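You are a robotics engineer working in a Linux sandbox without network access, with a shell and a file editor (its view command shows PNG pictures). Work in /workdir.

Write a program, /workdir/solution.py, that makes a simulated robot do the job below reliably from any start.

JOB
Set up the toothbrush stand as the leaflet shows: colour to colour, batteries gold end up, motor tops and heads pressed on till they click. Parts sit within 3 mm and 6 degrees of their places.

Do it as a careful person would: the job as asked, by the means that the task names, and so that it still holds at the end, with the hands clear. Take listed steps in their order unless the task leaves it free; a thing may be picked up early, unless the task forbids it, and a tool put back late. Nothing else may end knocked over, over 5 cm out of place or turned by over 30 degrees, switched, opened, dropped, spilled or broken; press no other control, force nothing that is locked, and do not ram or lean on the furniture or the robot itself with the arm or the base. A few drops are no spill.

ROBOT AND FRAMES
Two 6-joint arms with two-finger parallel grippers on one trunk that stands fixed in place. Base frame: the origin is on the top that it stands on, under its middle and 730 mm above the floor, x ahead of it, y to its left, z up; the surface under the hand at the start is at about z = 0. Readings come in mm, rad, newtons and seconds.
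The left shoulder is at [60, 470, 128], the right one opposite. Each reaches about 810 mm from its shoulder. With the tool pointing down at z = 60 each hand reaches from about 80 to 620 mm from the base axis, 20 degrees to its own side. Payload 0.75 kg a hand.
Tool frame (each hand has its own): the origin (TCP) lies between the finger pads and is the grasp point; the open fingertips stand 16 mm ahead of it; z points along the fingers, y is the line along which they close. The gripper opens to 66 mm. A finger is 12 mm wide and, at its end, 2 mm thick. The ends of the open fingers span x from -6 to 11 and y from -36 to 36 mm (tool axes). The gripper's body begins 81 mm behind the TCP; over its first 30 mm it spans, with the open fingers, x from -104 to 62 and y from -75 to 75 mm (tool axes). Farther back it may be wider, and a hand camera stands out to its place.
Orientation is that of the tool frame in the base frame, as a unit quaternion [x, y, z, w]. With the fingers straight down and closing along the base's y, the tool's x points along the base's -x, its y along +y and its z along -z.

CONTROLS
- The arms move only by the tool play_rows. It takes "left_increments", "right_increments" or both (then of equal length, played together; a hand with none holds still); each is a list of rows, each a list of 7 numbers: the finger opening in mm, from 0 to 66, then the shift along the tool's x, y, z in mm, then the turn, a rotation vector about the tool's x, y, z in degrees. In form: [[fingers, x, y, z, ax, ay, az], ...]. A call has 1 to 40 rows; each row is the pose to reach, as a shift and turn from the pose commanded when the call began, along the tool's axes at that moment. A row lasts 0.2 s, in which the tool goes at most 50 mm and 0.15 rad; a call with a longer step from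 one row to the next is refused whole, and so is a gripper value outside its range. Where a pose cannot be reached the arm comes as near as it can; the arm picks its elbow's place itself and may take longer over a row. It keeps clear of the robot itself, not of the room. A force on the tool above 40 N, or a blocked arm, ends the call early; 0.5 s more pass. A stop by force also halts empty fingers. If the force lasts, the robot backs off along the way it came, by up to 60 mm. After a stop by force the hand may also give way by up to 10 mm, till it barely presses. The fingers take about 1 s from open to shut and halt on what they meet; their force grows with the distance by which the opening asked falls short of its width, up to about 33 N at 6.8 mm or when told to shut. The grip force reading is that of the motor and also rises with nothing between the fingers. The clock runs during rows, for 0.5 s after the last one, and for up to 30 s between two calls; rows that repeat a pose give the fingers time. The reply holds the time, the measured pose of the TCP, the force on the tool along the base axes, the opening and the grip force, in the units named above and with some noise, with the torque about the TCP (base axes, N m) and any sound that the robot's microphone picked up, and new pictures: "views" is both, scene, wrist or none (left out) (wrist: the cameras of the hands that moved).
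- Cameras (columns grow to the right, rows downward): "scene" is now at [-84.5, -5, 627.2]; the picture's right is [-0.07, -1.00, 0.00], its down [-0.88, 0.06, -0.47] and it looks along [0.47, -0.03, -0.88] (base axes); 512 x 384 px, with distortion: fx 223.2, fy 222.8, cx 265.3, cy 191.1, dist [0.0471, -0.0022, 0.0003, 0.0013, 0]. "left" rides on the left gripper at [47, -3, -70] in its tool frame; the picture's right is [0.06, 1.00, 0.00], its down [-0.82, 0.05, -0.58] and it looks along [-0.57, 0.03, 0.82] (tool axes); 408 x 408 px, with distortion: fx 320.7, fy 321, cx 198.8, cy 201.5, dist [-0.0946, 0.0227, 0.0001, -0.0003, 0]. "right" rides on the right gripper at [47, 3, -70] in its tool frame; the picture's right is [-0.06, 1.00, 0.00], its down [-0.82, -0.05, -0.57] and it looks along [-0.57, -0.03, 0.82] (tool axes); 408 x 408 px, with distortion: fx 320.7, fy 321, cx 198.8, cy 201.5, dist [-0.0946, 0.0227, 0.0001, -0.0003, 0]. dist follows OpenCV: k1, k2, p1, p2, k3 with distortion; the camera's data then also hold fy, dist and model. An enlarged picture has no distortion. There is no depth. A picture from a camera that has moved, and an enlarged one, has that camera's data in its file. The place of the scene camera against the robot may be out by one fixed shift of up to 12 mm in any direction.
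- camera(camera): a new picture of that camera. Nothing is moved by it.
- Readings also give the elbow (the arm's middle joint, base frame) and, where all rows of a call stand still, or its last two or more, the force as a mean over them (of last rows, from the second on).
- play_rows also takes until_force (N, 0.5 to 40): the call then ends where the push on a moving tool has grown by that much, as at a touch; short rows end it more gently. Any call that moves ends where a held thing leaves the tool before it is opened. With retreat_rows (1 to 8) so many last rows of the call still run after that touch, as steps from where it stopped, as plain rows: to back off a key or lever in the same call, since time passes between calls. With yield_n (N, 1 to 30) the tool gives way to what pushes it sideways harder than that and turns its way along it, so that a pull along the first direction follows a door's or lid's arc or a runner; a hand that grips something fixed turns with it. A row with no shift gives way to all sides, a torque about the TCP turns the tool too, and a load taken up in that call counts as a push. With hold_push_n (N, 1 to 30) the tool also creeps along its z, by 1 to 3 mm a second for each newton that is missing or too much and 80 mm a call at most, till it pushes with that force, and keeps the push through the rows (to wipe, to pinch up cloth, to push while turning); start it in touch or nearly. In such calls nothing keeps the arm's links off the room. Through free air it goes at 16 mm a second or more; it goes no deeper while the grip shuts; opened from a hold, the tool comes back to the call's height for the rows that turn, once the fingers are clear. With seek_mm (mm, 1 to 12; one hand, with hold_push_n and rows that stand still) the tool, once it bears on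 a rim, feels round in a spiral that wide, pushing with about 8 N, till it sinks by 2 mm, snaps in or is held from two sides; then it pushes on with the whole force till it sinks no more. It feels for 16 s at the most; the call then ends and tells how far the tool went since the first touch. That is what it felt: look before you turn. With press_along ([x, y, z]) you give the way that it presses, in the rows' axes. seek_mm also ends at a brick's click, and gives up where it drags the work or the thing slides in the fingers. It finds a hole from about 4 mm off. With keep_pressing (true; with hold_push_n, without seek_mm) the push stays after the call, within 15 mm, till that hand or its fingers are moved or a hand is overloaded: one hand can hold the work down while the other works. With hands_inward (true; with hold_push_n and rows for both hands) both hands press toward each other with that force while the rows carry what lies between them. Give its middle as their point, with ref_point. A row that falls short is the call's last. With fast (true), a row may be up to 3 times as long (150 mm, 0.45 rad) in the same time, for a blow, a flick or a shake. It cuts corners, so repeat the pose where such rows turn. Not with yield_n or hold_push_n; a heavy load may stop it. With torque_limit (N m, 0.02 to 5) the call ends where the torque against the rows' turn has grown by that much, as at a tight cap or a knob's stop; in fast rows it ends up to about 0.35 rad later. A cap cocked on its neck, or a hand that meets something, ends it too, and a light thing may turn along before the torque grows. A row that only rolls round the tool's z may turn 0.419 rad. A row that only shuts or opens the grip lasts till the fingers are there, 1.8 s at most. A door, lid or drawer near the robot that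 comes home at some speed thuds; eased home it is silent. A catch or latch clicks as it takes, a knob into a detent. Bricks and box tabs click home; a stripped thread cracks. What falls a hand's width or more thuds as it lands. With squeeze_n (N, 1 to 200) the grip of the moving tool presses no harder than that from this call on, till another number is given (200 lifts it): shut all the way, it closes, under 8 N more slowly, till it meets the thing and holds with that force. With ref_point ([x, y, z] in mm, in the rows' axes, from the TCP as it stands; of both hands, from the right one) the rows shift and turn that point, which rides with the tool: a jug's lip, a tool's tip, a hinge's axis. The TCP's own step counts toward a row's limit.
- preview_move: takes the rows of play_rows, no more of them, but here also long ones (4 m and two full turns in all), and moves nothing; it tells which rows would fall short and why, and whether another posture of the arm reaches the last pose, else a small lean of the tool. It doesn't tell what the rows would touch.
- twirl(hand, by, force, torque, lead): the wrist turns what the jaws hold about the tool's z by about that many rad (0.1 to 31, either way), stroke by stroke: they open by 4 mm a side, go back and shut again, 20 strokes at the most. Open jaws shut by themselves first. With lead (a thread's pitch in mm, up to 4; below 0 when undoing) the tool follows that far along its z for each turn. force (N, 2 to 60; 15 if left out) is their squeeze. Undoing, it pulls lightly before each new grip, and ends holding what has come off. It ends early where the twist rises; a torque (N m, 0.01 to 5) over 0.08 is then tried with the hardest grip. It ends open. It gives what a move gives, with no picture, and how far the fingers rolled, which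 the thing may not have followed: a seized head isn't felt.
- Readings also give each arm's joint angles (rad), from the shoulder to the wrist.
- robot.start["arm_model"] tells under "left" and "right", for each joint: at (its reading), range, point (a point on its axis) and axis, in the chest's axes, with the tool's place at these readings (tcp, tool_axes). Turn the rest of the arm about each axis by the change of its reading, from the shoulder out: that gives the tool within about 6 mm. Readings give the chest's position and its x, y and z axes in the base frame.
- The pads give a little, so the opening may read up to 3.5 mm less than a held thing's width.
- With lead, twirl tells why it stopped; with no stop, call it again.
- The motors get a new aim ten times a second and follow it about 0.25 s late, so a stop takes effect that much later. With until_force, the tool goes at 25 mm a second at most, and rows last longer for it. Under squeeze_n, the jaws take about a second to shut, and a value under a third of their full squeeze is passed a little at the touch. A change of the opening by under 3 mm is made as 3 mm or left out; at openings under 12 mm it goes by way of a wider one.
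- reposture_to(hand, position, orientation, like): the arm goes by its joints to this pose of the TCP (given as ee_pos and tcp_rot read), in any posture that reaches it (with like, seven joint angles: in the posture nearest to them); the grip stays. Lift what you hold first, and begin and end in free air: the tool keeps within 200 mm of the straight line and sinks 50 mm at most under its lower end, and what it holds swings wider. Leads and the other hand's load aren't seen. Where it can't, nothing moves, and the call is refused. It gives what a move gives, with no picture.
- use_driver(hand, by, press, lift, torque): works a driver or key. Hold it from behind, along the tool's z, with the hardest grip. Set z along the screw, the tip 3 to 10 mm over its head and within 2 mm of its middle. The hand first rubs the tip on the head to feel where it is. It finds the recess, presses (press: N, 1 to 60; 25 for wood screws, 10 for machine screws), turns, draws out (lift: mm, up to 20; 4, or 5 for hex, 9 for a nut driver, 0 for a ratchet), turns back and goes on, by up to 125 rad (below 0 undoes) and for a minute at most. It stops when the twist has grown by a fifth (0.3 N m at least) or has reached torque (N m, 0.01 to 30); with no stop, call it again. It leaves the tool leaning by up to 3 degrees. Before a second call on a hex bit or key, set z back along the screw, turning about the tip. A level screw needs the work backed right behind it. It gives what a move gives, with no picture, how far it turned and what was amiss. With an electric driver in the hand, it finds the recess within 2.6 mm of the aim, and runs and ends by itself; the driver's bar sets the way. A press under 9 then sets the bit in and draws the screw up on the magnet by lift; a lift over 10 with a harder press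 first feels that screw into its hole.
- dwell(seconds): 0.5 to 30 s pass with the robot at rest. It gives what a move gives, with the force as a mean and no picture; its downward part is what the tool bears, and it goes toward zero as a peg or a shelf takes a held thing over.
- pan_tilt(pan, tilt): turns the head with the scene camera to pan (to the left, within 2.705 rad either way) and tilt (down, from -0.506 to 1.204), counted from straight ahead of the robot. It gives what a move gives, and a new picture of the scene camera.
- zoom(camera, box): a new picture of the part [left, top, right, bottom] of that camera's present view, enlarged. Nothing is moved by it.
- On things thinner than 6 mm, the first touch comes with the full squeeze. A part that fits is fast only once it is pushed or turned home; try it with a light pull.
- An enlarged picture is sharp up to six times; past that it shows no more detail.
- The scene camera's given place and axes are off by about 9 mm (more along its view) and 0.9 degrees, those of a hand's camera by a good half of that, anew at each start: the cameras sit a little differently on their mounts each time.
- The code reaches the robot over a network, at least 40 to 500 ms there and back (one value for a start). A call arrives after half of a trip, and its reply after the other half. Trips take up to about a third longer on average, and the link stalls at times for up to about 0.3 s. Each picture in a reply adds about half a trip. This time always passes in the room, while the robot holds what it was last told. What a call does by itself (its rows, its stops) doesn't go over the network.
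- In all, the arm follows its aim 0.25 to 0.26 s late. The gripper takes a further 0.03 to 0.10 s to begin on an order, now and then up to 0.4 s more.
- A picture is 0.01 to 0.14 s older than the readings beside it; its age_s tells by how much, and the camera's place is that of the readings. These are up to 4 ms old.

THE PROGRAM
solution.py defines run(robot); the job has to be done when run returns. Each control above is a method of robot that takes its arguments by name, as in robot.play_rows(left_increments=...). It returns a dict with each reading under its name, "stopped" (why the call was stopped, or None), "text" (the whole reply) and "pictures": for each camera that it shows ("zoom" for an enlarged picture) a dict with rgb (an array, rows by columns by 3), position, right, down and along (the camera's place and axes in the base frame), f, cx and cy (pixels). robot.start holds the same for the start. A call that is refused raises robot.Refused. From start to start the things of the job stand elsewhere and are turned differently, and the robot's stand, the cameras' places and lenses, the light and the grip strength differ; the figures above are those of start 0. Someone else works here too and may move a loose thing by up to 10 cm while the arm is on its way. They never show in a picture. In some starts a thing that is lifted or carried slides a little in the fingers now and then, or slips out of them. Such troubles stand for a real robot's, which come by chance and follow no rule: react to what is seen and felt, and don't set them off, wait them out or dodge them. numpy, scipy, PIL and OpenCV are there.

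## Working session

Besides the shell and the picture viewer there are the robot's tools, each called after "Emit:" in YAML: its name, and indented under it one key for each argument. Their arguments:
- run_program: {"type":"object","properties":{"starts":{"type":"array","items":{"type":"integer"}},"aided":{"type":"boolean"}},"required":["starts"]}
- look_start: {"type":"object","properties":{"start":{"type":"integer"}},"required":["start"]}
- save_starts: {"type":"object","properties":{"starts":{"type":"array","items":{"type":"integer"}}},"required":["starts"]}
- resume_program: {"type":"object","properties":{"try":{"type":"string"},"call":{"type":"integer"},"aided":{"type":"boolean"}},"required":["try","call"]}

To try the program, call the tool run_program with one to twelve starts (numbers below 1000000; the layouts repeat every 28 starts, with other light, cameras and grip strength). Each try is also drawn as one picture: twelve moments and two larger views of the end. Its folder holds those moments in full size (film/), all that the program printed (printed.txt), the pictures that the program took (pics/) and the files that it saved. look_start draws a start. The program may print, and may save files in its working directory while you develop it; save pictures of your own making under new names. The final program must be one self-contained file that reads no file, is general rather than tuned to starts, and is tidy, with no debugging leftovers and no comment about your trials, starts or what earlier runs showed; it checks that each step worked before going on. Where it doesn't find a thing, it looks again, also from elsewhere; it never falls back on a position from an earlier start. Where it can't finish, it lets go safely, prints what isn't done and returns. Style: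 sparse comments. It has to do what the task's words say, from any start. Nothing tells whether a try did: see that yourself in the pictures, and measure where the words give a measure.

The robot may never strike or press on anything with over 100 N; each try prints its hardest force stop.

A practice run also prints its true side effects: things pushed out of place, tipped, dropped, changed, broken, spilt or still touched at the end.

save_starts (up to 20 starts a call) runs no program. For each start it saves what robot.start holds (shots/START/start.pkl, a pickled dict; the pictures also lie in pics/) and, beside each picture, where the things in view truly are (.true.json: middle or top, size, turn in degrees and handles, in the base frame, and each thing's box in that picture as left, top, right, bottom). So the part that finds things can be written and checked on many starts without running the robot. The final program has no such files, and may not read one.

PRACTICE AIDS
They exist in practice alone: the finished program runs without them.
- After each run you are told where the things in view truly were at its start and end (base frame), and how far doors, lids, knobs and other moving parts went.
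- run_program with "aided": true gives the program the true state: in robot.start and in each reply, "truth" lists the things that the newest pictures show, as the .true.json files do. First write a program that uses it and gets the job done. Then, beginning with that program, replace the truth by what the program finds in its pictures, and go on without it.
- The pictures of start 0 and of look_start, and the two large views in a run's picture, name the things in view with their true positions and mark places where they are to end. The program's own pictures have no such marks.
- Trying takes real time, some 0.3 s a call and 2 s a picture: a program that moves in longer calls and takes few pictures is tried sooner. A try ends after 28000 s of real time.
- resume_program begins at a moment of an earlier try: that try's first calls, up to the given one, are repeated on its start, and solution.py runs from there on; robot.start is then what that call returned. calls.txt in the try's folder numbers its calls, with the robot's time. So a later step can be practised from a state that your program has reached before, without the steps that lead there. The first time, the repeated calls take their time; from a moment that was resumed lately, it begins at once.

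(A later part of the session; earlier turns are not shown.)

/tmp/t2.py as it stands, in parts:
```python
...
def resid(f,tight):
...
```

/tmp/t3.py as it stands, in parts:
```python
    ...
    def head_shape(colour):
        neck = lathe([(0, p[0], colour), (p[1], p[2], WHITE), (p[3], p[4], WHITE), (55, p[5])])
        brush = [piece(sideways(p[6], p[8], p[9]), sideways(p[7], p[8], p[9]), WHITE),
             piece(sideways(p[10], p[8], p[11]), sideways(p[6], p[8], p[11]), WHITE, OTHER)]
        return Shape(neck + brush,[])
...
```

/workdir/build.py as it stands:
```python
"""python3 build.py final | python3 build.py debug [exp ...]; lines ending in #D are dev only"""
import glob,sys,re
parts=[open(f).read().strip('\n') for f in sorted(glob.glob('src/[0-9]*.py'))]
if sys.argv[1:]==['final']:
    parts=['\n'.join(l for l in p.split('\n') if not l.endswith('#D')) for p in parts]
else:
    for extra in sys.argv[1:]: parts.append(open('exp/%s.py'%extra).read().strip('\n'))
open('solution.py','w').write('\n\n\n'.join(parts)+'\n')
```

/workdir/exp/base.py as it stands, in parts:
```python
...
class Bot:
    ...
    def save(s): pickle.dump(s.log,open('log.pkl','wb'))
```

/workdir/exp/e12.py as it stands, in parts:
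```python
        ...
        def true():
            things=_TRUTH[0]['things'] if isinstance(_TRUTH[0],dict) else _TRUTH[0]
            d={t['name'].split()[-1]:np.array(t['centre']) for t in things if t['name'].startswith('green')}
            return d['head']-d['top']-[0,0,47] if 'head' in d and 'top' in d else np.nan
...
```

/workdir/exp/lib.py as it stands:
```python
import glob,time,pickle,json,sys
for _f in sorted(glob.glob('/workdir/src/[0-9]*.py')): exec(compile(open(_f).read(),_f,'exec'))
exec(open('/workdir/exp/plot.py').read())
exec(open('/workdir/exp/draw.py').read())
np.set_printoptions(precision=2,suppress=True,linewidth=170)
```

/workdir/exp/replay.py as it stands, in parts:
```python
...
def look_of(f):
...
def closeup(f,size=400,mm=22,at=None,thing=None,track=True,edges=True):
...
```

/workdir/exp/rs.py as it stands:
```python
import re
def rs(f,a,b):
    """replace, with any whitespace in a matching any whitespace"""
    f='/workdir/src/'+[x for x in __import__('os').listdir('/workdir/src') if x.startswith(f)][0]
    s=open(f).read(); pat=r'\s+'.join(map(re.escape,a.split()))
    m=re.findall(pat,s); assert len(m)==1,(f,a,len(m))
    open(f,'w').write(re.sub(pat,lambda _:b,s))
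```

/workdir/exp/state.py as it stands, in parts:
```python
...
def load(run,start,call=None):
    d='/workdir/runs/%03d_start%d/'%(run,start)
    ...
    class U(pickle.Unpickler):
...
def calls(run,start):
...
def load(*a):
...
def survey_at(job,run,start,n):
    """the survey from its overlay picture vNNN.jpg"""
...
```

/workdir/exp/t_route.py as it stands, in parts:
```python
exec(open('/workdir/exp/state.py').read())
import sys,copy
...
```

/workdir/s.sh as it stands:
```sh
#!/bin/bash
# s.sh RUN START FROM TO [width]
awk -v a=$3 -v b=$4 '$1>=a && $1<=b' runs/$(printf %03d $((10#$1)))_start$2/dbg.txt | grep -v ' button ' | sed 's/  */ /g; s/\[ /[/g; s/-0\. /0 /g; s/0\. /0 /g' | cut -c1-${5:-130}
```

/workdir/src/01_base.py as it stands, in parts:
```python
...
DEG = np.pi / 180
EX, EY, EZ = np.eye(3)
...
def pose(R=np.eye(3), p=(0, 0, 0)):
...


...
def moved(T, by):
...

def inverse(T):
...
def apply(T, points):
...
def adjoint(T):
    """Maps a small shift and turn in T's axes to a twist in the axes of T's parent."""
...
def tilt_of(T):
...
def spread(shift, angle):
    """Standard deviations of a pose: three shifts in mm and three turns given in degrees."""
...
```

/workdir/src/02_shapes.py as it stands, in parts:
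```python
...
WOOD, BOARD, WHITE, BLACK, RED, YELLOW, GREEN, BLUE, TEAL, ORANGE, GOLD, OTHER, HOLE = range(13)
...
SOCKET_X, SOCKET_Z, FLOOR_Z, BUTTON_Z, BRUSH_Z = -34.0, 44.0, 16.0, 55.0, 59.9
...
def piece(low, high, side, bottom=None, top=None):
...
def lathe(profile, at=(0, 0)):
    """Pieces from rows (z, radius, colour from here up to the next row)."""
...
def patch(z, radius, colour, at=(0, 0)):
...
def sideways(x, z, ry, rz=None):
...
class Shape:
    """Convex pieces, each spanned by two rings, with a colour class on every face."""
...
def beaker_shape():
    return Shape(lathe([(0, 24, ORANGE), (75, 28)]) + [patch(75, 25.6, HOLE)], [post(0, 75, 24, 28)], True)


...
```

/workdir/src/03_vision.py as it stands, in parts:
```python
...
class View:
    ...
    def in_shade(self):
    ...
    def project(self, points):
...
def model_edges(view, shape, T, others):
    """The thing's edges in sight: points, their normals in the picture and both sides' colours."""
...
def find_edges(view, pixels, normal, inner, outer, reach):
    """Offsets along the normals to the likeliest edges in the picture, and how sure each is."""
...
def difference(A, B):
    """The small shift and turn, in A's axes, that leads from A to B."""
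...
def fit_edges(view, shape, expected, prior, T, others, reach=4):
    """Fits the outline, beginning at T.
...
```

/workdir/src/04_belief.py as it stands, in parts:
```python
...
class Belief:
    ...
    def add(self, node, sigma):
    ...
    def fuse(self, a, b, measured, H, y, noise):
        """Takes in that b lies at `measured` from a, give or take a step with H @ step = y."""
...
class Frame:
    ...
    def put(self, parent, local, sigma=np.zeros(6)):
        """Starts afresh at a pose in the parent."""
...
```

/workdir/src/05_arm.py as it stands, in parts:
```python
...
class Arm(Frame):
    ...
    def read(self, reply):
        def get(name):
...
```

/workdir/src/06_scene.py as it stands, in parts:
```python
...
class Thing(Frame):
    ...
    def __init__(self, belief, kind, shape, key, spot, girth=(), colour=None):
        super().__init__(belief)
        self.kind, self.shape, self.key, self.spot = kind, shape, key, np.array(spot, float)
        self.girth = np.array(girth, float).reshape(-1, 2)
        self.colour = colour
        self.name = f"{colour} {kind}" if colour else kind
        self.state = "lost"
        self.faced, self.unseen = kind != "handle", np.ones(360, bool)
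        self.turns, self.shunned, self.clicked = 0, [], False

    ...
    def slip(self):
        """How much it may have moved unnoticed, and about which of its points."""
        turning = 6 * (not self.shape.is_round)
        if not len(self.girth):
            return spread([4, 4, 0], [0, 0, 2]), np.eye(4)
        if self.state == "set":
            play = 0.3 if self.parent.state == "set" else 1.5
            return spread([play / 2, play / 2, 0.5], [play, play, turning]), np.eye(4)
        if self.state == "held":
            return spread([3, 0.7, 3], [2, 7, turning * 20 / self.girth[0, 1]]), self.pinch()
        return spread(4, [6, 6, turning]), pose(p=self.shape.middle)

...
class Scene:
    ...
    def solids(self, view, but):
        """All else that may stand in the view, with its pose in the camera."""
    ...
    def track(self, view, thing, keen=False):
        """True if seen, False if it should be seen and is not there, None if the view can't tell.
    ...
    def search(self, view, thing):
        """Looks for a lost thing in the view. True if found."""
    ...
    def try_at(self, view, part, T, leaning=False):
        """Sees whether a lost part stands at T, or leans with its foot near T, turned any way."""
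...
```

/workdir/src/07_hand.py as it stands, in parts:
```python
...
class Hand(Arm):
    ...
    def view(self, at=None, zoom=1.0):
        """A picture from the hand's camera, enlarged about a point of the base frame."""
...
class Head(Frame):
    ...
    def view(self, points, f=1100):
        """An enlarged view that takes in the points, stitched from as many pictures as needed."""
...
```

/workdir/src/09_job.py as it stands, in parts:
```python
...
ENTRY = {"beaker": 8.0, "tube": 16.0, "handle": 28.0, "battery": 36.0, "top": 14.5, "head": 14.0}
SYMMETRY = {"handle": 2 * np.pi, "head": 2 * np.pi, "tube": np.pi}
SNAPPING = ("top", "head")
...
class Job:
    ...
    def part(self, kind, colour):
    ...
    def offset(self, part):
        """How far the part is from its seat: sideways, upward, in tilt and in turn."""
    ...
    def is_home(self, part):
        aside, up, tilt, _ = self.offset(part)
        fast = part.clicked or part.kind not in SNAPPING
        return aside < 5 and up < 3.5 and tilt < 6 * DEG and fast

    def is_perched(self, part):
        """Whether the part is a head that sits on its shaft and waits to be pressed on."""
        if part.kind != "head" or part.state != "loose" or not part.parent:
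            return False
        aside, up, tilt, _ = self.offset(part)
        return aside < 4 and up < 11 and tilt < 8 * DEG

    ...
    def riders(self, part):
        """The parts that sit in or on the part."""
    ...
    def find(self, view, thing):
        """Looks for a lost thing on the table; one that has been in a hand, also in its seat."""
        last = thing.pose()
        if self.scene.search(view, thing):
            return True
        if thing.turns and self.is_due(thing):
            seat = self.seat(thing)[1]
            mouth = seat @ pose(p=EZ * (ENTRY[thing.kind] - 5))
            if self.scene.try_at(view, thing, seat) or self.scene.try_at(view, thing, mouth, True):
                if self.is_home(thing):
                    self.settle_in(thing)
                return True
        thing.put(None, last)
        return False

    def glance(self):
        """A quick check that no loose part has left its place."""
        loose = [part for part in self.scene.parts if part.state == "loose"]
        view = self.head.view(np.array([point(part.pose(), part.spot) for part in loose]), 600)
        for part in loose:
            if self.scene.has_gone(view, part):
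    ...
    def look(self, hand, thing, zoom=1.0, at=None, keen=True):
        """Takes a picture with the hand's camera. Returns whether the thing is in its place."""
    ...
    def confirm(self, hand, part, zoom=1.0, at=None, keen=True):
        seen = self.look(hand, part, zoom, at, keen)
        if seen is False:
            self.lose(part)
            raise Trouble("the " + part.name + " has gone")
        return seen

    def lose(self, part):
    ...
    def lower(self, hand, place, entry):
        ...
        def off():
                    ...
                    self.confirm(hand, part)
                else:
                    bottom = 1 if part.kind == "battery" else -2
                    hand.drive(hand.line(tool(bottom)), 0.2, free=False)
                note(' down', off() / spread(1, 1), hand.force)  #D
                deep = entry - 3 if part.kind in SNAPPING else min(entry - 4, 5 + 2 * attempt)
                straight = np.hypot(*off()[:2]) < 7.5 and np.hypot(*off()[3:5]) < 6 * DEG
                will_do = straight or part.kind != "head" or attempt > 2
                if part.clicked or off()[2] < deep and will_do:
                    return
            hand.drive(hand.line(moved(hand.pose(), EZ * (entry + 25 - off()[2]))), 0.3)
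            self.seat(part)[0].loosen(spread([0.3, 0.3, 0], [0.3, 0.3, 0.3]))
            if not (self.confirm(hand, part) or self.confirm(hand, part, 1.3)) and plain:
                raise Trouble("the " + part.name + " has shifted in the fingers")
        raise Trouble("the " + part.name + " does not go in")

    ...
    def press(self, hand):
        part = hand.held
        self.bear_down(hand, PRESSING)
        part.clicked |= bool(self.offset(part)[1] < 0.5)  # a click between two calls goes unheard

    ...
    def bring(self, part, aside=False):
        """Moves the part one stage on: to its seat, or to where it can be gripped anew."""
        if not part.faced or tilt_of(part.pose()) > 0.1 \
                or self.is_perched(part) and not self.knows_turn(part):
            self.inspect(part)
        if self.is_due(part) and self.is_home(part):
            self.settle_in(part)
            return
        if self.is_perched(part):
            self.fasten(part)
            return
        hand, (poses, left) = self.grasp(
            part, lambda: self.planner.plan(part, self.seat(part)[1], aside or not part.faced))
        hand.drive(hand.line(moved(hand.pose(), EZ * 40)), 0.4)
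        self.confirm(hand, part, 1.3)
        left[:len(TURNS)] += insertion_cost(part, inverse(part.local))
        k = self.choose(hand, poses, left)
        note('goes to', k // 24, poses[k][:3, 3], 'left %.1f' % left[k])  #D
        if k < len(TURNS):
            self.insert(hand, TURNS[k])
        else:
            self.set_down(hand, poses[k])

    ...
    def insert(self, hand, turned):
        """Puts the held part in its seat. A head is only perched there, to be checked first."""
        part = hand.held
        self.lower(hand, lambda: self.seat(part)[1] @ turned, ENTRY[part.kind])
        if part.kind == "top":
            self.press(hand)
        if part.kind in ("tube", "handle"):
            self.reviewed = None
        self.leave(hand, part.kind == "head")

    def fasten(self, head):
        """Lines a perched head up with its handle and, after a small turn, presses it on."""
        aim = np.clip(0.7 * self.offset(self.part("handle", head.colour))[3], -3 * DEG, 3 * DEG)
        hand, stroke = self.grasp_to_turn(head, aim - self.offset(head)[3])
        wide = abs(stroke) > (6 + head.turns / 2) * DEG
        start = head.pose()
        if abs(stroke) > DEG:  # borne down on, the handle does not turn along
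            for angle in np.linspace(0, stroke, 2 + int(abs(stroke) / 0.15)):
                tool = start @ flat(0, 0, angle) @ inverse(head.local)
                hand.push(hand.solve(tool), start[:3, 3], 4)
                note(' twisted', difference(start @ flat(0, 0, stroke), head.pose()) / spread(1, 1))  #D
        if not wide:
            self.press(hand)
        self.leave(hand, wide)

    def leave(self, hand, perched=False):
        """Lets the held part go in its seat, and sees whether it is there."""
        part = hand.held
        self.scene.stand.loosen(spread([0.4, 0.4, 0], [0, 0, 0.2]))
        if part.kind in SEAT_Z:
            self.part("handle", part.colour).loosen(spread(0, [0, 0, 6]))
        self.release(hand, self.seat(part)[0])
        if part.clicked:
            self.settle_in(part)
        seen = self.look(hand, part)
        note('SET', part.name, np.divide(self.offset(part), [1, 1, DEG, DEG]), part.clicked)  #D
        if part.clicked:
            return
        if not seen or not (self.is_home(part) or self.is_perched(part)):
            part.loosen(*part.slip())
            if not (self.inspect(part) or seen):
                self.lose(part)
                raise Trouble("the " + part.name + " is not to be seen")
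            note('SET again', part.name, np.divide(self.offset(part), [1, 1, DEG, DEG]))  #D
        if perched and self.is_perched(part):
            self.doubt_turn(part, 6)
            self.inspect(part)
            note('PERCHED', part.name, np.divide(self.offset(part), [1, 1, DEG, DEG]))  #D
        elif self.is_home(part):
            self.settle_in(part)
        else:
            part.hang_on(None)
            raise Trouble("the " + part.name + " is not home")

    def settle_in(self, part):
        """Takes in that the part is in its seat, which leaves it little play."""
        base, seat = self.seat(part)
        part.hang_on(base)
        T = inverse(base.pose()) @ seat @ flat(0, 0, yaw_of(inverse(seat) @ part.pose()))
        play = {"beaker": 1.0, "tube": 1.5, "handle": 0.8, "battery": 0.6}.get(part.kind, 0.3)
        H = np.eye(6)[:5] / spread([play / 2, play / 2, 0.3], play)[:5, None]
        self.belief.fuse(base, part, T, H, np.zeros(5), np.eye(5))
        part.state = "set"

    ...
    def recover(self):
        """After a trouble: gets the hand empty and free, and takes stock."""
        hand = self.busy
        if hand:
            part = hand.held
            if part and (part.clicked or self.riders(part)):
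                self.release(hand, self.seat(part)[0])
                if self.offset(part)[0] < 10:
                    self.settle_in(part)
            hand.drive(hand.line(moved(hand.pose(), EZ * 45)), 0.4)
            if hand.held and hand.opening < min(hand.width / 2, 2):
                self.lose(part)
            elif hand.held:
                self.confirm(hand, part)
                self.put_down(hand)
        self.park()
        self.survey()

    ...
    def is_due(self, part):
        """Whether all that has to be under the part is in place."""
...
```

View /tmp/a.png

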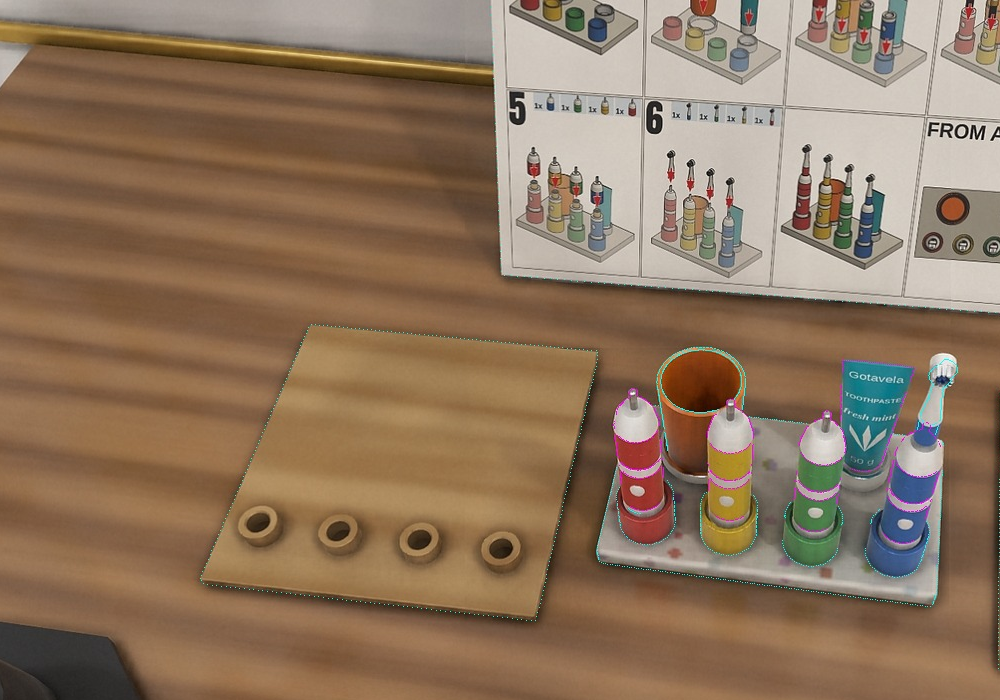

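```bash
cd /workdir && ./s.sh 43 75 714 730 130; echo ...; ./s.sh 43 75 868 1040 110 | grep -v " v[0-9]* True d \[-\?0[ .]" | head -70
```

```text
714 survey 225 missing []
714 ===== green head 971s
714 plan green head cost 2.3 right tilt 0 at 10 room 7.8
714 hover at 75
717 v226 True d [0.7 0.6 1.1 -0.1 -0.1 0.1] cam 1.4 n3 
717 plan green head cost 2.3 right tilt 0 at 10 room 7.8
717 hover at 75
719 v227 True d [0.5 -0.3 0 0.1 0 0.2] cam 0.5 n2 
721 v228 True d [0.2 0 0.2 0.2 0 0.1] cam 0.5 n2 
722 at grasp [-0.1 -0.5 -0.6 -0.3 0.3 -0.1]
723 closed 11.4 want 11.8
725 v229 True d [0.3 -0.7 -0.9 1.1 0.5 2.1] cam 0.0 n1 
725 TROUBLE nowhere to put the green head
727 v230 True d [0 0 0 0 0 -0.1] cam 0.0 n1 
729 v231 True d [0.1 -0.1 -0.2 0 0.2 0.4] cam 0.0 n1 
...
872 survey 259 missing []
872 ===== yellow head 1145s
872 plan yellow head cost 4.6 right tilt -15 at 11 room 6.9
872 hover at 75
875 v260 True d [2.4 1.6 1.4 0.1 -0.2 0.4] cam 3.0 n6 
875 plan yellow head cost 4.6 right tilt -29 at 13 room 7.9
875 hover at 45
877 plan yellow head cost 4.6 right tilt -29 at 13 room 7.9
877 hover at 45
881 v263 None d [0 0 0 0 0 0.] cam 0.0 n0 
881 at grasp [0.7 0 1.1 -0.5 -0.1 0.1]
882 closed 11.8 want 11.6
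884 goes to 0 [288.1 54.4 137.8] left 1.8
890 hover [2.2 0.6 22.5 0.6 0.1 -0.4]
892 hover [2.3 0.9 22.1 0.5 -0.2 0.1]
894 hover [1.2 -0.1 22.3 0.3 -0.1 0 ]
896 hover [0.8 -0.1 22.4 0.3 0 0 ]
897 entered [1.7 3.4 23.9 2.2 -1. -0.2] [4.2 7.4 17.4]
901 hover [-0.4 -1. 22.8 0.2 -0.2 0.2]
903 hover [-0.2 -0.3 23.1 0.2 -0.2 0.5]
904 entered [0.8 4.6 24.3 2.1 -0.9 0.5] [1.7 3.5 15.9]
908 hover [0.8 0.9 22.4 0.9 -0.1 0 ]
910 hover [-0.4 -0.3 22.5 0.4 0.1 -0.3]
911 entered [2. 5. 23.2 1.9 -1.2 0.1] [-1.3 -0.6 13.2]
915 hover [-0.3 1.2 21.7 0.5 0.2 0.2]
917 hover [0.1 0.8 21.1 0.3 0 0.3]
918 entered [2.4 5.2 22.8 1.9 -0.9 0 ] [2.9 6.7 15.3]
922 hover [2.9 -0.8 22.3 0.5 -0.2 -0.5]
924 hover [1.4 -1. 22.6 0.4 -0.1 0 ]
926 hover [1. -0.7 22.8 0.2 -0.2 -0.1]
928 hover [-0.1 -0.9 23. 0 0.1 0.1]
929 entered [2.3 5.8 24.4 2.1 -1. 0.1] [2.8 3.5 17. ]
933 hover [0.1 4.3 20.2 0.7 -0.4 0.6]
935 hover [0.2 -1.6 20.1 -0.6 0.6 -0.3]
937 hover [1.1 -1.6 20.9 -0.2 -0.1 0 ]
939 hover [-2.3 2.2 21.7 0.6 0.3 0.1]
941 hover [-1.2 2.3 21.6 0.4 0.2 0.2]
943 hover [0 -1. 20.6 0 -0.1 -0.2]
944 entered [2.9 3.6 22. 1.9 -1.5 0.4] [0.8 2.7 17.6]
948 hover [2.8 -0.5 22.1 0.2 0 0 ]
950 hover [2.3 0.2 22.2 0.3 0 -0.1]
952 hover [2.2 0.7 22.1 0.5 -0.2 0 ]
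954 hover [1.6 0.2 22. 0.6 -0.4 0 ]
956 hover [1. 0.5 22. 0.2 -0.1 0 ]
958 hover [0.5 -0.3 21.8 0.4 -0.3 0.2]
959 entered [1.5 4. 23.8 2.1 -1. 0 ] [3.3 5.7 19.1]
961 TROUBLE the yellow head does not go in
967 hover [2.8 -2.4 4.9 -0.2 0 0.1]
969 hover [-1.9 -1. 1.9 -0.5 0.6 -0.3]
971 v304 True d [1. 2.5 -1.3 -0.9 0.3 -5. ] cam 0.0 n1 
971 hover [0.7 0.4 2.6 -1. 0.7 -5.1]
973 hover [0.7 -1.3 7.5 -0.3 -0.1 -0.3]
974 entered [-1.1 2.1 0.4 0.4 0 0.5] [0.8 2.7 3.1]
977 v306 True d [1.4 -1.6 -1.8 -1.9 0.5 9.3] cam 1.4 n1 
993 survey 307 missing []
993 ===== yellow head 1327s
993 plan yellow head cost 1.0 left tilt 0 at 10 room 7.8
993 hover at 75
996 plan yellow head cost 0.9 left tilt 0 at 10 room 7.5
996 hover at 75
1000 at grasp [0.4 -0.5 0.7 0.2 -0.6 0.1]
1001 closed 11.2 want 11.8
1003 goes to 0 [288. 54.5 137.6] left 0.0
1007 hover [0.8 1.2 20 0.1 -0.1 -0.1]
1009 hover [-0.5 -0.2 22.5 -0.2 0.2 -0.3]
1010 entered [-0.6 -0.9 4.9 -0.1 0 -0.3] [0.2 1.3 2.8]
1011 press 3 [0 -0.3 1.1 0 0 0 ] [-2.3 6.2 4.6]
1012 press 5 [-0.1 0 2.2 -0.2 -0.1 0 ] [3.1 -4.8 11.6]
1013 press 6.5 [0.3 0.1 2.6 -0.2 0.1 -0.1] [0.9 0.5 9.8]
1014 press 7.5 [-0.1 -0.3 2.6 -0.1 -0.1 0 ] [2. -2.5 12.4]
```

```bash
cd /workdir && cat > /tmp/ed.py <<'EOF'
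exec(open('exp/rs.py').read())
rs('06','''self.turns, self.shunned, self.clicked = 0, [], False''','''self.turns, self.shunned, self.vacated, self.clicked = 0, [], [], False''')
rs('06','''if self.state == "held":
            return spread([3, 0.7, 3]''','''if self.state == "loose" and self.kind == "head" and self.parent:
            return spread([0.7, 0.7, 3], [2, 2, turning]), np.eye(4)
        if self.state == "held":
            return spread([3, 0.7, 3]''')
rs('09','''if part.kind != "head" or part.state != "loose" or not part.parent:
            return False
        aside, up, tilt, _ = self.offset(part)
        return aside < 4 and up < 11 and tilt < 8 * DEG''','''if part.kind != "head" or part.state in ("lost", "set") or not self.is_due(part):
            return False
        aside, up, tilt, _ = self.offset(part)
        return aside < 8 and abs(up) < 11 and tilt < 12 * DEG''')
rs('09','''"""Looks for a lost thing on the table; one that has been in a hand, also in its seat."""
        last = thing.pose()
        if self.scene.search(view, thing):
            return True
        if thing.turns and self.is_due(thing):
            seat = self.seat(thing)[1]
            mouth = seat @ pose(p=EZ * (ENTRY[thing.kind] - 5))
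            if self.scene.try_at(view, thing, seat) or self.scene.try_at(view, thing, mouth, True):
                if self.is_home(thing):
                    self.settle_in(thing)
                return True
        thing.put(None, last)
        return False''','''"""Looks for a lost thing on the table; one that has been in a hand, also in its seat."""
        scene, last, handled = self.scene, thing.pose(), thing.turns and self.is_due(thing)

        def in_seat(height, leaning):
            return handled and scene.try_at(view, thing, moved(self.seat(thing)[1], EZ * height),
                                            leaning)

        def on_table():
            refuted = thing.vacated * (view.camera is self.head)
            return scene.search(view, thing) \\
                and all(np.linalg.norm(thing.pose()[:3, 3] - place) > 10 for place in refuted)

        if in_seat(0, False) or on_table() or in_seat(ENTRY.get(thing.kind, 0) - 5, True):
            if handled and (self.is_home(thing) or self.is_perched(thing)):
                self.settle_in(thing)
            return True
        thing.state = "lost"
        thing.put(None, last)
        return False''')
rs('09','''if seen is False:
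            self.lose(part)''','''if seen is False:
            part.vacated.append(part.pose()[:3, 3])
            self.lose(part)''')
rs('09','''if part.clicked or off()[2] < deep and will_do:
                    return''','''if part.clicked or off()[2] < deep and will_do:
                    return
            if attempt and off()[2] > entry + 4:
                break''')
rs('09','''part.clicked |= bool(self.offset(part)[1] < 0.5)  # a click between two calls goes unheard''',
'''part.clicked |= bool(self.offset(part)[1] < 2.5)  # a click between two calls goes unheard''')
rs('09','''if self.is_due(part) and self.is_home(part):
            self.settle_in(part)
            return
        if self.is_perched(part):
            self.fasten(part)
            return''','''if self.is_due(part) and self.is_home(part) or self.is_perched(part):
            self.settle_in(part)
            if part.state != "set":
                self.fasten(part)
            return''')
rs('09','self.leave(hand, part.kind == "head")','self.leave(hand)')
rs('09','''wide = abs(stroke) > (6 + head.turns / 2) * DEG
        start = head.pose()''','start = head.pose()')
rs('09','''if not wide:
            self.press(hand)
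        self.leave(hand, wide)''','''if abs(stroke) < (6 + head.turns / 2) * DEG:
            self.press(hand)
        self.leave(hand)''')
rs('09','def leave(self, hand, perched=False):','def leave(self, hand):')
rs('09','''if part.clicked:
            self.settle_in(part)
        seen = self.look(hand, part)''','''if part.clicked or self.is_perched(part):
            self.settle_in(part)
        seen = self.look(hand, part)''')
rs('09','if perched and self.is_perched(part):','if self.is_perched(part):')
rs('09','''"""Takes in that the part is in its seat, which leaves it little play."""''',
'''"""Takes in that the part is in its seat or perched on it, which leaves it little play."""''')
rs('09','''play = {"beaker": 1.0, "tube": 1.5, "handle": 0.8, "battery": 0.6}.get(part.kind, 0.3)
        H = np.eye(6)[:5] / spread([play / 2, play / 2, 0.3], play)[:5, None]
        self.belief.fuse(base, part, T, H, np.zeros(5), np.eye(5))
        part.state = "set"''','''fast = part.clicked or part.kind not in SNAPPING
        play = 0.3 if part.clicked else PLAY[part.kind]
        H = np.eye(6)[:5] / spread([play / 2, play / 2, 0.3 if fast else 30], play)[:5, None]
        self.belief.fuse(base, part, T, H, np.zeros(5), np.eye(5))
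        part.state = "set" if fast else "loose"''')
rs('09','''SYMMETRY = {''','''PLAY = {"beaker": 1.0, "tube": 1.5, "handle": 0.8, "battery": 0.6, "top": 1.0, "head": 1.0}
SYMMETRY = {''')
rs('09','if part and (part.clicked or self.riders(part)):','if part and (part.clicked or self.riders(part) or self.is_perched(part)):')
EOF
python3 /tmp/ed.py && python3 lint.py; cat /tmp/t3.out; grep -h -A1 "press" runs/04*/dbg.txt | head -0; python3 - <<'EOF'
import re,glob,numpy as np
rows=[]
for f in sorted(glob.glob('runs/04*/dbg.txt')):
    for l in open(f):
        if '=====' in l: down=None;snap=False;press=[]
        if ' down [' in l: down=[float(x) for x in re.findall(r'-?\d+\.?\d*',l.split('down')[1])]
        if ' press ' in l: press.append([float(x) for x in re.findall(r'-?\d+\.?\d*',l.split('press')[1])])
        if 'SOUND' in l and 'snap' in l: snap=True
        m=re.search(r'SET (\w+) top \[(.*)\] (\w+)',l)
        if m: rows.append((f[5:-8],m.group(1),down[2],m.group(3),snap,press))
print(len(rows),sum(r[4] for r in rows),np.percentile([r[2] for r in rows],[0,5,50,95,100]),np.unique([r[5][-1][0] if r[5] else 0 for r in rows if r[4]],return_counts=True))
for r in rows:
    if not r[4]: print(r[:4],[(p[0],p[3]) for p in r[5]])
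EOF
```

```text
2734 lines; comments 24 ; lengths >100: 0 >110: 0 >120: 0
unused arg rate _
unused arg slopes self
{'zoom': 130, 'wide': 201, 'held': 591, 'loose': 763}
[6.45, 17.6, 6.58, 35.33, 4.27, 3.25, -1.94, 2.98, 59.7, 6.56, -10.35, 5.75] {np.str_('zoom'): 0.1737, np.str_('held'): 0.2317, np.str_('loose'): 0.1875}
96 96 [-1.1   -0.7    0.3    9.925 11.3  ] (array([10., 14., 18., 23., 28.]), array([ 5, 66, 23,  1,  1]))
```

```bash
cd /workdir && grep -B7 -A3 "press 2[38]" runs/04*/dbg.txt runs/03[5-9]*/dbg.txt | sed 's/runs.//; s/dbg.txt//; s/  */ /g' | grep -v " button" | cut -c1-130 | head -70
```

```text
042_start72/-362 entered [-0.2 0.1 10.7 0.1 0.4 0.1] [2.2 2.5 8.2]
042_start72/-363 down [-2.6 1.1 10.3 0.9 1.1 -0.1] [ 6.7 4.2 15. ]
042_start72/-364 press 6 [-0.2 0.4 0. -0.1 0. -0.1] [ 5.4 5. 12. ]
042_start72/-365 press 10 [-0. 1. -0. -0.1 0. 0.1] [ 1.7 1.6 14.8]
042_start72/-366 press 14 [ 0.2 1.4 0.1 -0.2 0.1 0.2] [ 2.3 1.5 18.3]
042_start72/-367 press 18 [ 1.2 2.1 0.3 -0.2 0.4 0.3] [ 2.3 1.4 23.1]
042_start72/-368 SOUND heard snap
042_start72/:368 press 23 [12. 4. 8.5 -1.2 1.4 0.9] [-4.2 -3.2 16.2]
042_start72/-371 v115 True d [-2.5 1.1 4.8 0.4 0.7 0.1] cam 4.7 n4 
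042_start72/-371 SET yellow top [ 0.1 -0.2 0.2 0. ] True
042_start72/-371 ===== green top 484s
--
043_start87/-350 hover [-1.4 0.9 17.2 -0.9 -0.3 -0.4]
043_start87/-351 entered [-2.3 2.4 11.4 0.2 1. -0.6] [2.1 2. 8.6]
043_start87/-352 down [-3.8 2.6 11.1 0.8 1.8 -0.7] [-2. -4.4 11.1]
043_start87/-353 press 6 [ 0.1 0.2 -0.1 0.1 -0.2 0.3] [ 3.9 3. 12.1]
043_start87/-354 press 10 [ 0.8 0.8 -0.4 0.1 -0.2 0.3] [ 2. 3.4 14.3]
043_start87/-355 press 14 [ 1.6 2. -0.3 -0.1 -0.1 0.3] [-2.3 -1.4 16.8]
043_start87/-356 press 18 [ 1.7 1.9 -0.2 -0.3 -0. 0.2] [ 0.4 1.2 22.1]
043_start87/:357 press 23 [ 5.4 2.4 1.7 -0.2 0.6 0.2] [ 1.6 0.4 23.4]
043_start87/-358 SOUND heard snap
043_start87/:358 press 28 [17.2 4.8 9.8 -1. 1.9 -0.2] [ 1.7 2.2 22.1]
043_start87/-361 v107 True d [-1.4 2.3 5.1 1.2 0.8 0. ] cam 5.0 n4 
043_start87/-361 SET green top [ 0.1 -0.5 0.3 0. ] True
043_start87/-361 ===== yellow top 536s
```

```bash
cd /workdir && sleep 200; cat /tmp/t3.out
```

```text
{'zoom': 130, 'wide': 201, 'held': 591, 'loose': 763}
[6.45, 17.6, 6.58, 35.33, 4.27, 3.25, -1.94, 2.98, 59.7, 6.56, -10.35, 5.75] {np.str_('zoom'): 0.1737, np.str_('held'): 0.2317, np.str_('loose'): 0.1875}
  held shift 1.51 [-0.22 -0.28  1.3   0.01 -0.01  0.  ]
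[6.45, 17.53, 6.63, 35.64, 4.27, 3.25, -1.99, 2.98, 59.7, 6.56, -10.27, 5.75] {np.str_('zoom'): 0.1298, np.str_('held'): 0.2399, np.str_('loose'): 0.1851}
  held shift 1.4 [-0.18 -0.19  1.19  0.01 -0.01  0.  ]
[6.45, 17.53, 6.63, 35.64, 4.27, 3.26, -2.05, 3.03, 59.7, 6.56, -10.27, 5.75] {np.str_('zoom'): 0.1297, np.str_('held'): 0.2318, np.str_('loose'): 0.1899}
  held shift 1.33 [-0.16 -0.2   1.12  0.01 -0.01  0.  ]
```

```bash
cd /workdir && cat > /tmp/ed.py <<'EOF'
exec(open('exp/rs.py').read())
rs('02','''[(0, 6.35, colour), (17.5, 6.8, WHITE), (35.3, 4.4, WHITE), (55, 3.45)]''','[(0, 6.45, colour), (17.55, 6.63, WHITE), (35.6, 4.27, WHITE), (55, 3.26)]')
rs('02','''piece(sideways(-2.1, BRUSH_Z, 6.85), sideways(3.2, BRUSH_Z, 6.85), WHITE)''','piece(sideways(-2, BRUSH_Z, 6.56), sideways(3, BRUSH_Z, 6.56), WHITE)')
rs('02','''piece(sideways(-10.35, BRUSH_Z, 5.95), sideways(-2.1, BRUSH_Z, 5.95), WHITE, OTHER)''','piece(sideways(-10.3, BRUSH_Z, 5.75), sideways(-2, BRUSH_Z, 5.75), WHITE, OTHER)')
rs('02','55.0, 59.9','55.0, 59.7')
EOF
python3 /tmp/ed.py; cat > /tmp/t4.py <<'EOF'
exec(open('/workdir/exp/replay.py').read())
S=pickle.load(open('/tmp/S.pkl','rb'))
for key in ('zoom','wide','held','loose'):
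    res=[];D=[]
    for f in S[key][::max(1,len(S[key])//50)]:
        sc,v,t=look_of(f); T=t.pose()
        r=sc.track(v,t,True); res.append(r); D.append(difference(T,t.pose())/spread(1,1))
    D=np.array(D); print(key,{k:res.count(k) for k in (True,None,False)},np.median(D,0).round(2),np.percentile(np.abs(D),95,0).round(1))
EOF
python3 /tmp/t4.py; cp src/02_shapes.py /tmp/02new.py; cp src_bak12/02_shapes.py src/; python3 /tmp/t4.py; cp /tmp/02new.py src/02_shapes.py
```

```text
zoom {True: 65, None: 0, False: 0} [ 0.03  0.05  0.17 -0.01  0.01  0.01] [0.1 0.2 0.4 0.1 0.1 0.9]
wide {True: 50, None: 1, False: 0} [-0.03 -0.08  0.56 -0.03  0.05  0.13] [0.9 1.5 1.9 0.3 0.2 3.2]
held {True: 54, None: 0, False: 0} [-0.04 -0.04  0.34  0.41 -0.24 -0.06] [0.5 0.6 1.2 0.7 0.5 3.7]
loose {True: 49, None: 0, False: 2} [-0.12  0.12  0.87 -0.01 -0.24  0.  ] [3.1 2.1 3.  0.9 1.1 1.5]
zoom {True: 20, None: 45, False: 0} [0. 0. 0. 0. 0. 0.] [0.1 0.1 0.3 0.1 0.1 0.4]
wide {True: 50, None: 1, False: 0} [ 0.49 -0.1  -0.29  0.05  0.04  0.2 ] [1.1 1.3 2.6 0.5 0.4 4.3]
held {True: 54, None: 0, False: 0} [-0.   -0.01  0.01 -0.01  0.   -0.  ] [0.2 0.3 0.4 0.9 0.8 3.1]
loose {True: 48, None: 1, False: 2} [ 0.    0.06 -0.29  0.06  0.    0.  ] [2.8 2.6 3.5 0.8 1.1 1.2]
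```

```bash
cd /workdir && cat > /tmp/t5.py <<'EOF'
exec(open('/tmp/t2.py').read().split("for key,tight in")[0])
G={}
for f in sorted(glob.glob('runs/04[1-3]*/l[0-9]*.pkl')):
    d=pickle.load(open(f,'rb')); k=d['target']
    kind='stand' if k<4 else 'beaker' if k==4 else 'tube' if k==5 else 'handle' if k<10 else 'top' if k<14 else 'head' if k<18 else 'battery'
    G.setdefault((kind,d['things'][k][0],'z' if d['f']>700 else 'm' if d['f']>400 else 'w'),[]).append(f)
pickle.dump(G,open('/tmp/G.pkl','wb'))
for key in sorted(G):
    if key[0] in('stand','head') or key[2]=='w' and key[1]!='set': continue
    fs=G[key][::max(1,len(G[key])//30)]
    R=np.vstack([r for r in (resid(f,key[1]=='set') for f in fs) if r is not None]); R=R[R[:,4]>.3]
    side=np.abs(R[:,5])<.25; H=R[:,2].max(); st=max(4,int(H/9))
    print(key,len(fs),'side',' '.join('%d:%.2f'%(z,np.median(R[side&(R[:,2]>=z)&(R[:,2]<z+st),3])) for z in range(0,int(H),st) if (side&(R[:,2]>=z)&(R[:,2]<z+st)).sum()>30))
    zs,n=np.unique(R[np.abs(R[:,5])>.4,2].round(1),return_counts=True)
    print('      rims',' '.join('%.1f:%.2f'%(z,np.median((R[:,3]/R[:,5])[(np.abs(R[:,5])>.4)&(R[:,2].round(1)==z)])) for z in zs[n>60]))
EOF
python3 /tmp/t5.py 2>&1 | cut -c1-200
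```

```text
/tmp/t5.py:15: RuntimeWarning: divide by zero encountered in divide
  print('      rims',' '.join('%.1f:%.2f'%(z,np.median((R[:,3]/R[:,5])[(np.abs(R[:,5])>.4)&(R[:,2].round(1)==z)])) for z in zs[n>60]))
{'zoom': 130, 'wide': 201, 'held': 591, 'loose': 763}
('battery', 'loose', 'm') 33 side 0:-0.18 5:-0.26 10:-0.24 15:-0.28 20:-0.27 25:-0.25 30:-0.26 35:-0.04 40:-0.06 45:-0.07
      rims 0.6:0.37 36.0:0.00 48.3:-0.16 49.0:-0.22
('beaker', 'loose', 'm') 38 side 0:0.06 8:0.15 16:0.19 24:0.29 32:0.34 40:0.43 48:0.55 56:0.62 64:0.71 72:0.01
      rims 75.0:0.03
('handle', 'loose', 'm') 36 side 0:0.05 8:0.03 16:0.00 24:0.01 32:0.03 40:0.08 48:0.02 56:-0.01 64:-0.04 72:-0.01
      rims 0.0:-0.03 33.0:0.04 69.3:0.00 77.3:0.06 78.0:-0.03
('handle', 'loose', 'z') 9 side 48:-0.24 56:-0.36 64:-0.44 72:-0.26
      rims 33.0:-0.06 69.3:-0.02 77.3:-0.40 78.0:-0.25
('handle', 'set', 'm') 32 side 32:-0.01 40:-0.05 48:-0.03 56:-0.03 64:-0.02 72:0.07
      rims 33.0:0.02 69.3:-0.01
('handle', 'set', 'w') 35 side 40:-0.07 48:-0.10 56:-0.11 64:0.05 72:0.07
      rims 33.0:0.06 69.3:-0.02 77.3:1.00 78.0:-0.64
('handle', 'set', 'z') 44 side 32:-0.01 40:0.01 48:0.01 56:-0.00 64:-0.05 72:0.01
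      rims 33.0:0.02 69.3:-0.00 77.3:0.66
('top', 'loose', 'm') 34 side 0:-0.06 6:-0.08 12:-0.09 18:-0.10 24:-0.06 30:-0.07 36:-0.00 42:0.03 48:0.03 54:0.03
      rims 0.0:0.11 0.8:0.03 28.8:-0.01 38.3:0.11 45.0:-0.08 59.0:0.19
('top', 'set', 'w') 36 side 0:-0.03 6:-0.05 12:-0.10 18:-0.13 24:-0.01 30:0.04 36:0.11 42:0.15 48:0.20 54:0.18
      rims 0.0:0.12 0.8:0.01 28.8:-0.09 38.3:0.42 45.0:-0.06 59.0:0.05
('tube', 'loose', 'm') 38 side 0:0.18 12:0.08 24:0.27 36:0.10 48:0.04 60:-0.08 72:-0.02 84:0.03 96:0.08 108:0.11
      rims 0.0:-0.47 16.0:0.09 110.0:0.11
('tube', 'set', 'm') 6 side 12:-0.24 24:-0.17 36:-0.43
      rims 110.0:-0.22
('tube', 'set', 'w') 31 side 12:-0.11 24:-0.26 36:-0.30 48:-0.33 60:-0.59 72:-0.26 84:-0.25 96:-0.11 108:-0.10
      rims 16.0:0.76 110.0:-0.18
```

```bash
cd /workdir && python3 - <<'EOF'
import json,glob
seen=set()
for f in sorted(glob.glob('shots/*/*/*.true.json')+glob.glob('shots/*/*.true.json'))[:40]:
    d=json.load(open(f)); 
    for t in (d['things'] if isinstance(d,dict) else d):
        k=t['name'].split()[-1]
        if k not in seen and t.get('tilt',0)<2: seen.add(k); print({a:b for a,b in t.items() if a in('name','size','centre','tilt','yaw','size_mm')})
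EOF
grep -h "SET beaker" runs/04*/dbg.txt | cut -d' ' -f4- | tr '\n' ' ' | sed 's/False//g; s/  */ /g'
```

```text
{'name': 'red brush handle', 'centre': [258.0, 306.0, 47.0], 'size': [26.0, 26.0, 78.0], 'yaw': 178.0, 'tilt': 0}
{'name': 'black brush battery', 'centre': [275.0, 260.0, 33.0], 'size': [14.0, 14.0, 50.0], 'yaw': -32.0, 'tilt': 0}
{'name': 'orange rinse beaker', 'centre': [355.0, 210.0, 46.0], 'size': [56.0, 56.0, 75.0], 'yaw': -90.0, 'tilt': 0}
{'name': 'teal toothpaste tube', 'centre': [291.0, -271.0, 63.0], 'size': [43.0, 29.0, 110.0], 'yaw': 25.0, 'tilt': 0}
{'name': 'red brush head', 'centre': [199.0, -362.0, 41.0], 'size': [13.0, 16.0, 66.0], 'yaw': -93.0, 'tilt': 0}
[ 1.6 -0.8 1.4 0. ] [ 0.4 -3.2 0.9 0. ] [ 7.9 -3.1 1.3 0. ] [ 1.6 -3.2 0.4 0. ] [ 0.5 -2.6 1.5 0. ] [ 0.6 -2.6 0.5 0. ] [ 0.6 -2.1 0.5 0. ] [ 0.5 -2.1 0.7 0. ] [ 0.4 -3.1 0.6 0. ] [ 0.9 -3.1 1.1 0. ] [ 1.4 -2.6 1.4 0. ] [ 0.6 -3.1 0.8 0. ] [ 0.5 -2.7 1.3 0. ] [ 0.8 -2.8 0.5 0. ] [ 0.5 -2.6 0.7 0. ] [ 0.7 -3.5 0.5 0. ] [ 1.1 -2.2 0.5 0. ] [ 0.6 -1.8 0.6 0. ] [ 0.5 -2.6 1.2 0. ] [ 0.1 -3.9 0.9 0. ] [ 0.5 -2.7 1. 0. ] [ 2.1 -0.5 1.5 0. ] [ 0.3 -3.7 0.8 0. ] [ 0.7 -2.1 0.7 0. ] 
```

```bash
cd /workdir && cat > /tmp/t6.py <<'EOF'
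exec(open('/workdir/exp/replay.py').read())
G=pickle.load(open('/tmp/G.pkl','rb'))
V=[]
for key in G:
    if key[0]=='beaker':
        for f in G[key][::max(1,len(G[key])//14)]:
            sc,v,t=look_of(f)
            V.append((key[1]+key[2],v.in_shade() if t.state=='held' else v,inverse(v.camera.pose())@t.pose(),sc.solids(v,t),v.camera.pose()))
keys=np.array([v[0] for v in V])
def cost(r0,r1,hole):
    shape=Shape(lathe([(0, r0, ORANGE), (75, r1)]) + [patch(75, hole, HOLE)],[],True); c=[];z=[]
    for key,v,T,others,C in V:
        A=adjoint(pose(p=shape.middle))*spread(2.5,[1.5,1.5,0])
        fit=fit_edges(v,shape,T,A@A.T,T,others,5)
        if not fit: c.append(np.nan); z.append(np.nan); continue
        F=fit[0]; pts,n,inner,outer,iso=model_edges(v,shape,F,others)
        off,sure=find_edges(v,v.project(apply(F,pts)),n,inner,outer,4)
        c.append(np.average(off**2/(off**2+.7**2),weights=sure+1e-6)); z.append((C@F)[2,3]-(C@T)[2,3])
    c=np.array(c);z=np.array(z); print(r0,r1,hole,' '.join('%s %.3f dz %.1f |'%(k,np.nanmean(c[keys==k]),np.nanmedian(z[keys==k])) for k in sorted(set(keys))),flush=True)
for a in [(24,28,25.6),(24,28,25),(24,28,26),(24,28,26.4),(23.5,28,26),(24,28.5,25.6),(24,28.5,26),(24,28.7,26.4)]: cost(*a)
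sc,v,t=look_of(G[('beaker','loose','m')][0]); a=closeup(G[('beaker','loose','m')][0],700,36,EZ*65); b=closeup(G[('beaker','loose','m')][7],700,36,EZ*65)
Image.fromarray(np.hstack([a,b])).save('/tmp/a.png')
EOF
python3 /tmp/t6.py
```

```text
24 28 25.6 heldw 0.283 dz 0.0 | loosem 0.318 dz -0.4 | loosew 0.310 dz -2.8 |
24 28 25 heldw 0.268 dz 1.4 | loosem 0.281 dz 1.4 | loosew 0.213 dz -1.0 |
24 28 26 heldw 0.324 dz -0.9 | loosem 0.315 dz -1.3 | loosew 0.342 dz -4.3 |
24 28 26.4 heldw 0.331 dz -1.5 | loosem 0.349 dz -2.4 | loosew 0.315 dz -5.6 |
23.5 28 26 heldw 0.358 dz -0.8 | loosem 0.327 dz -1.2 | loosew 0.348 dz -4.3 |
24 28.5 25.6 heldw 0.267 dz 0.1 | loosem 0.320 dz -0.5 | loosew 0.268 dz -2.9 |
24 28.5 26 heldw 0.317 dz -0.8 | loosem 0.332 dz -1.4 | loosew 0.330 dz -4.3 |
24 28.7 26.4 heldw 0.344 dz -1.5 | loosem 0.325 dz -2.4 | loosew 0.334 dz -5.5 |
```

View /tmp/a.png

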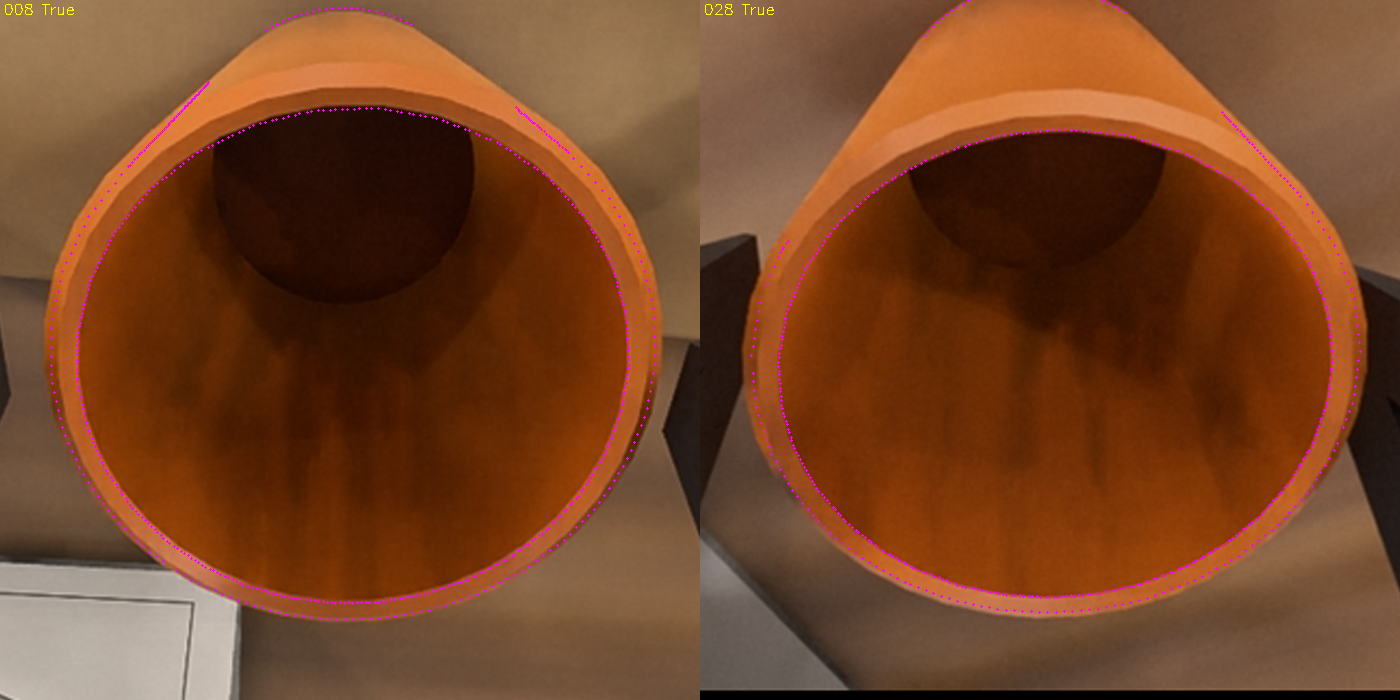

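```bash
cd /workdir && python3 - <<'EOF'
s=open('/tmp/t6.py').read().split("for a in [")[0].replace("def cost(r0,r1,hole):","def cost(r0,r1,hole,h=75):").replace("(75, r1)]) + [patch(75,","(h, r1)]) + [patch(h,").replace("print(r0,r1,hole,","print(r0,r1,hole,h,")
exec(s)
for a in [(24,28,24.7),(24,28.3,25),(24,28.3,24.7),(24,28.2,25,74.2),(24.3,28.2,25,74.2),(24,28.2,24.7,74.2),(24,28.5,25,74)]: cost(*a)
EOF
```

```text
24 28 24.7 75 heldw 0.327 dz 2.0 | loosem 0.381 dz 2.3 | loosew 0.219 dz 0.3 |
24 28.3 25 75 heldw 0.304 dz 1.4 | loosem 0.329 dz 1.4 | loosew 0.203 dz -0.9 |
24 28.3 24.7 75 heldw 0.382 dz 2.1 | loosem 0.428 dz 2.2 | loosew 0.307 dz 0.1 |
24 28.2 25 74.2 heldw 0.260 dz 2.2 | loosem 0.278 dz 2.1 | loosew 0.198 dz -0.1 |
24.3 28.2 25 74.2 heldw 0.295 dz 2.2 | loosem 0.301 dz 2.1 | loosew 0.201 dz -0.2 |
24 28.2 24.7 74.2 heldw 0.367 dz 2.9 | loosem 0.430 dz 3.0 | loosew 0.293 dz 1.1 |
24 28.5 25 74 heldw 0.365 dz 2.5 | loosem 0.401 dz 2.3 | loosew 0.280 dz 0.2 |
```

```bash
cd /workdir && cat > /tmp/ed.py <<'EOF'
exec(open('exp/rs.py').read())
rs('02','lathe([(0, 24, ORANGE), (75, 28)]) + [patch(75, 25.6, HOLE)]','lathe([(0, 24, ORANGE), (74.2, 28.2)]) + [patch(74.2, 25, HOLE)]')
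EOF
python3 /tmp/ed.py; cat > /tmp/t7.py <<'EOF'
exec(open('/workdir/exp/state.py').read())
job=load(43,75,694); sc=job.scene
for p in sc.parts+sc.fixtures: p.vacated=[]
h=job.part('head','blue'); h.shape=head_shape(BLUE); print(h.state,h.pose()[:3,3],job.seat(h)[1][:3,3])
C=calls(43,75)
class R:
    def __init__(s): s.k=0
import itertools
pics=sorted(glob.glob('runs/043_start75/pics/*')); print(len(pics), [type(x) for x in C[690]], len(C))
v=survey_at(job,43,75,223)
job.lose(h); print(job.find(v,h),h.state,h.parent and h.parent.name,np.divide(job.offset(h),[1,1,DEG,DEG]),job.is_perched(h))
job.lose(h); print(sc.search(v,h),h.pose()[:3,3],tilt_of(h.pose())/DEG)
EOF
python3 /tmp/t7.py
```

```text
loose [381.69 -69.82  22.8 ] [287.33 -53.52 138.09]
1376 [<class 'str'>, <class 'dict'>, <class 'dict'>] 1303
True loose blue top [0.42 3.41 0.77 1.06] True
True [-9.46 43.55  0.39] 3.007095728656504
```

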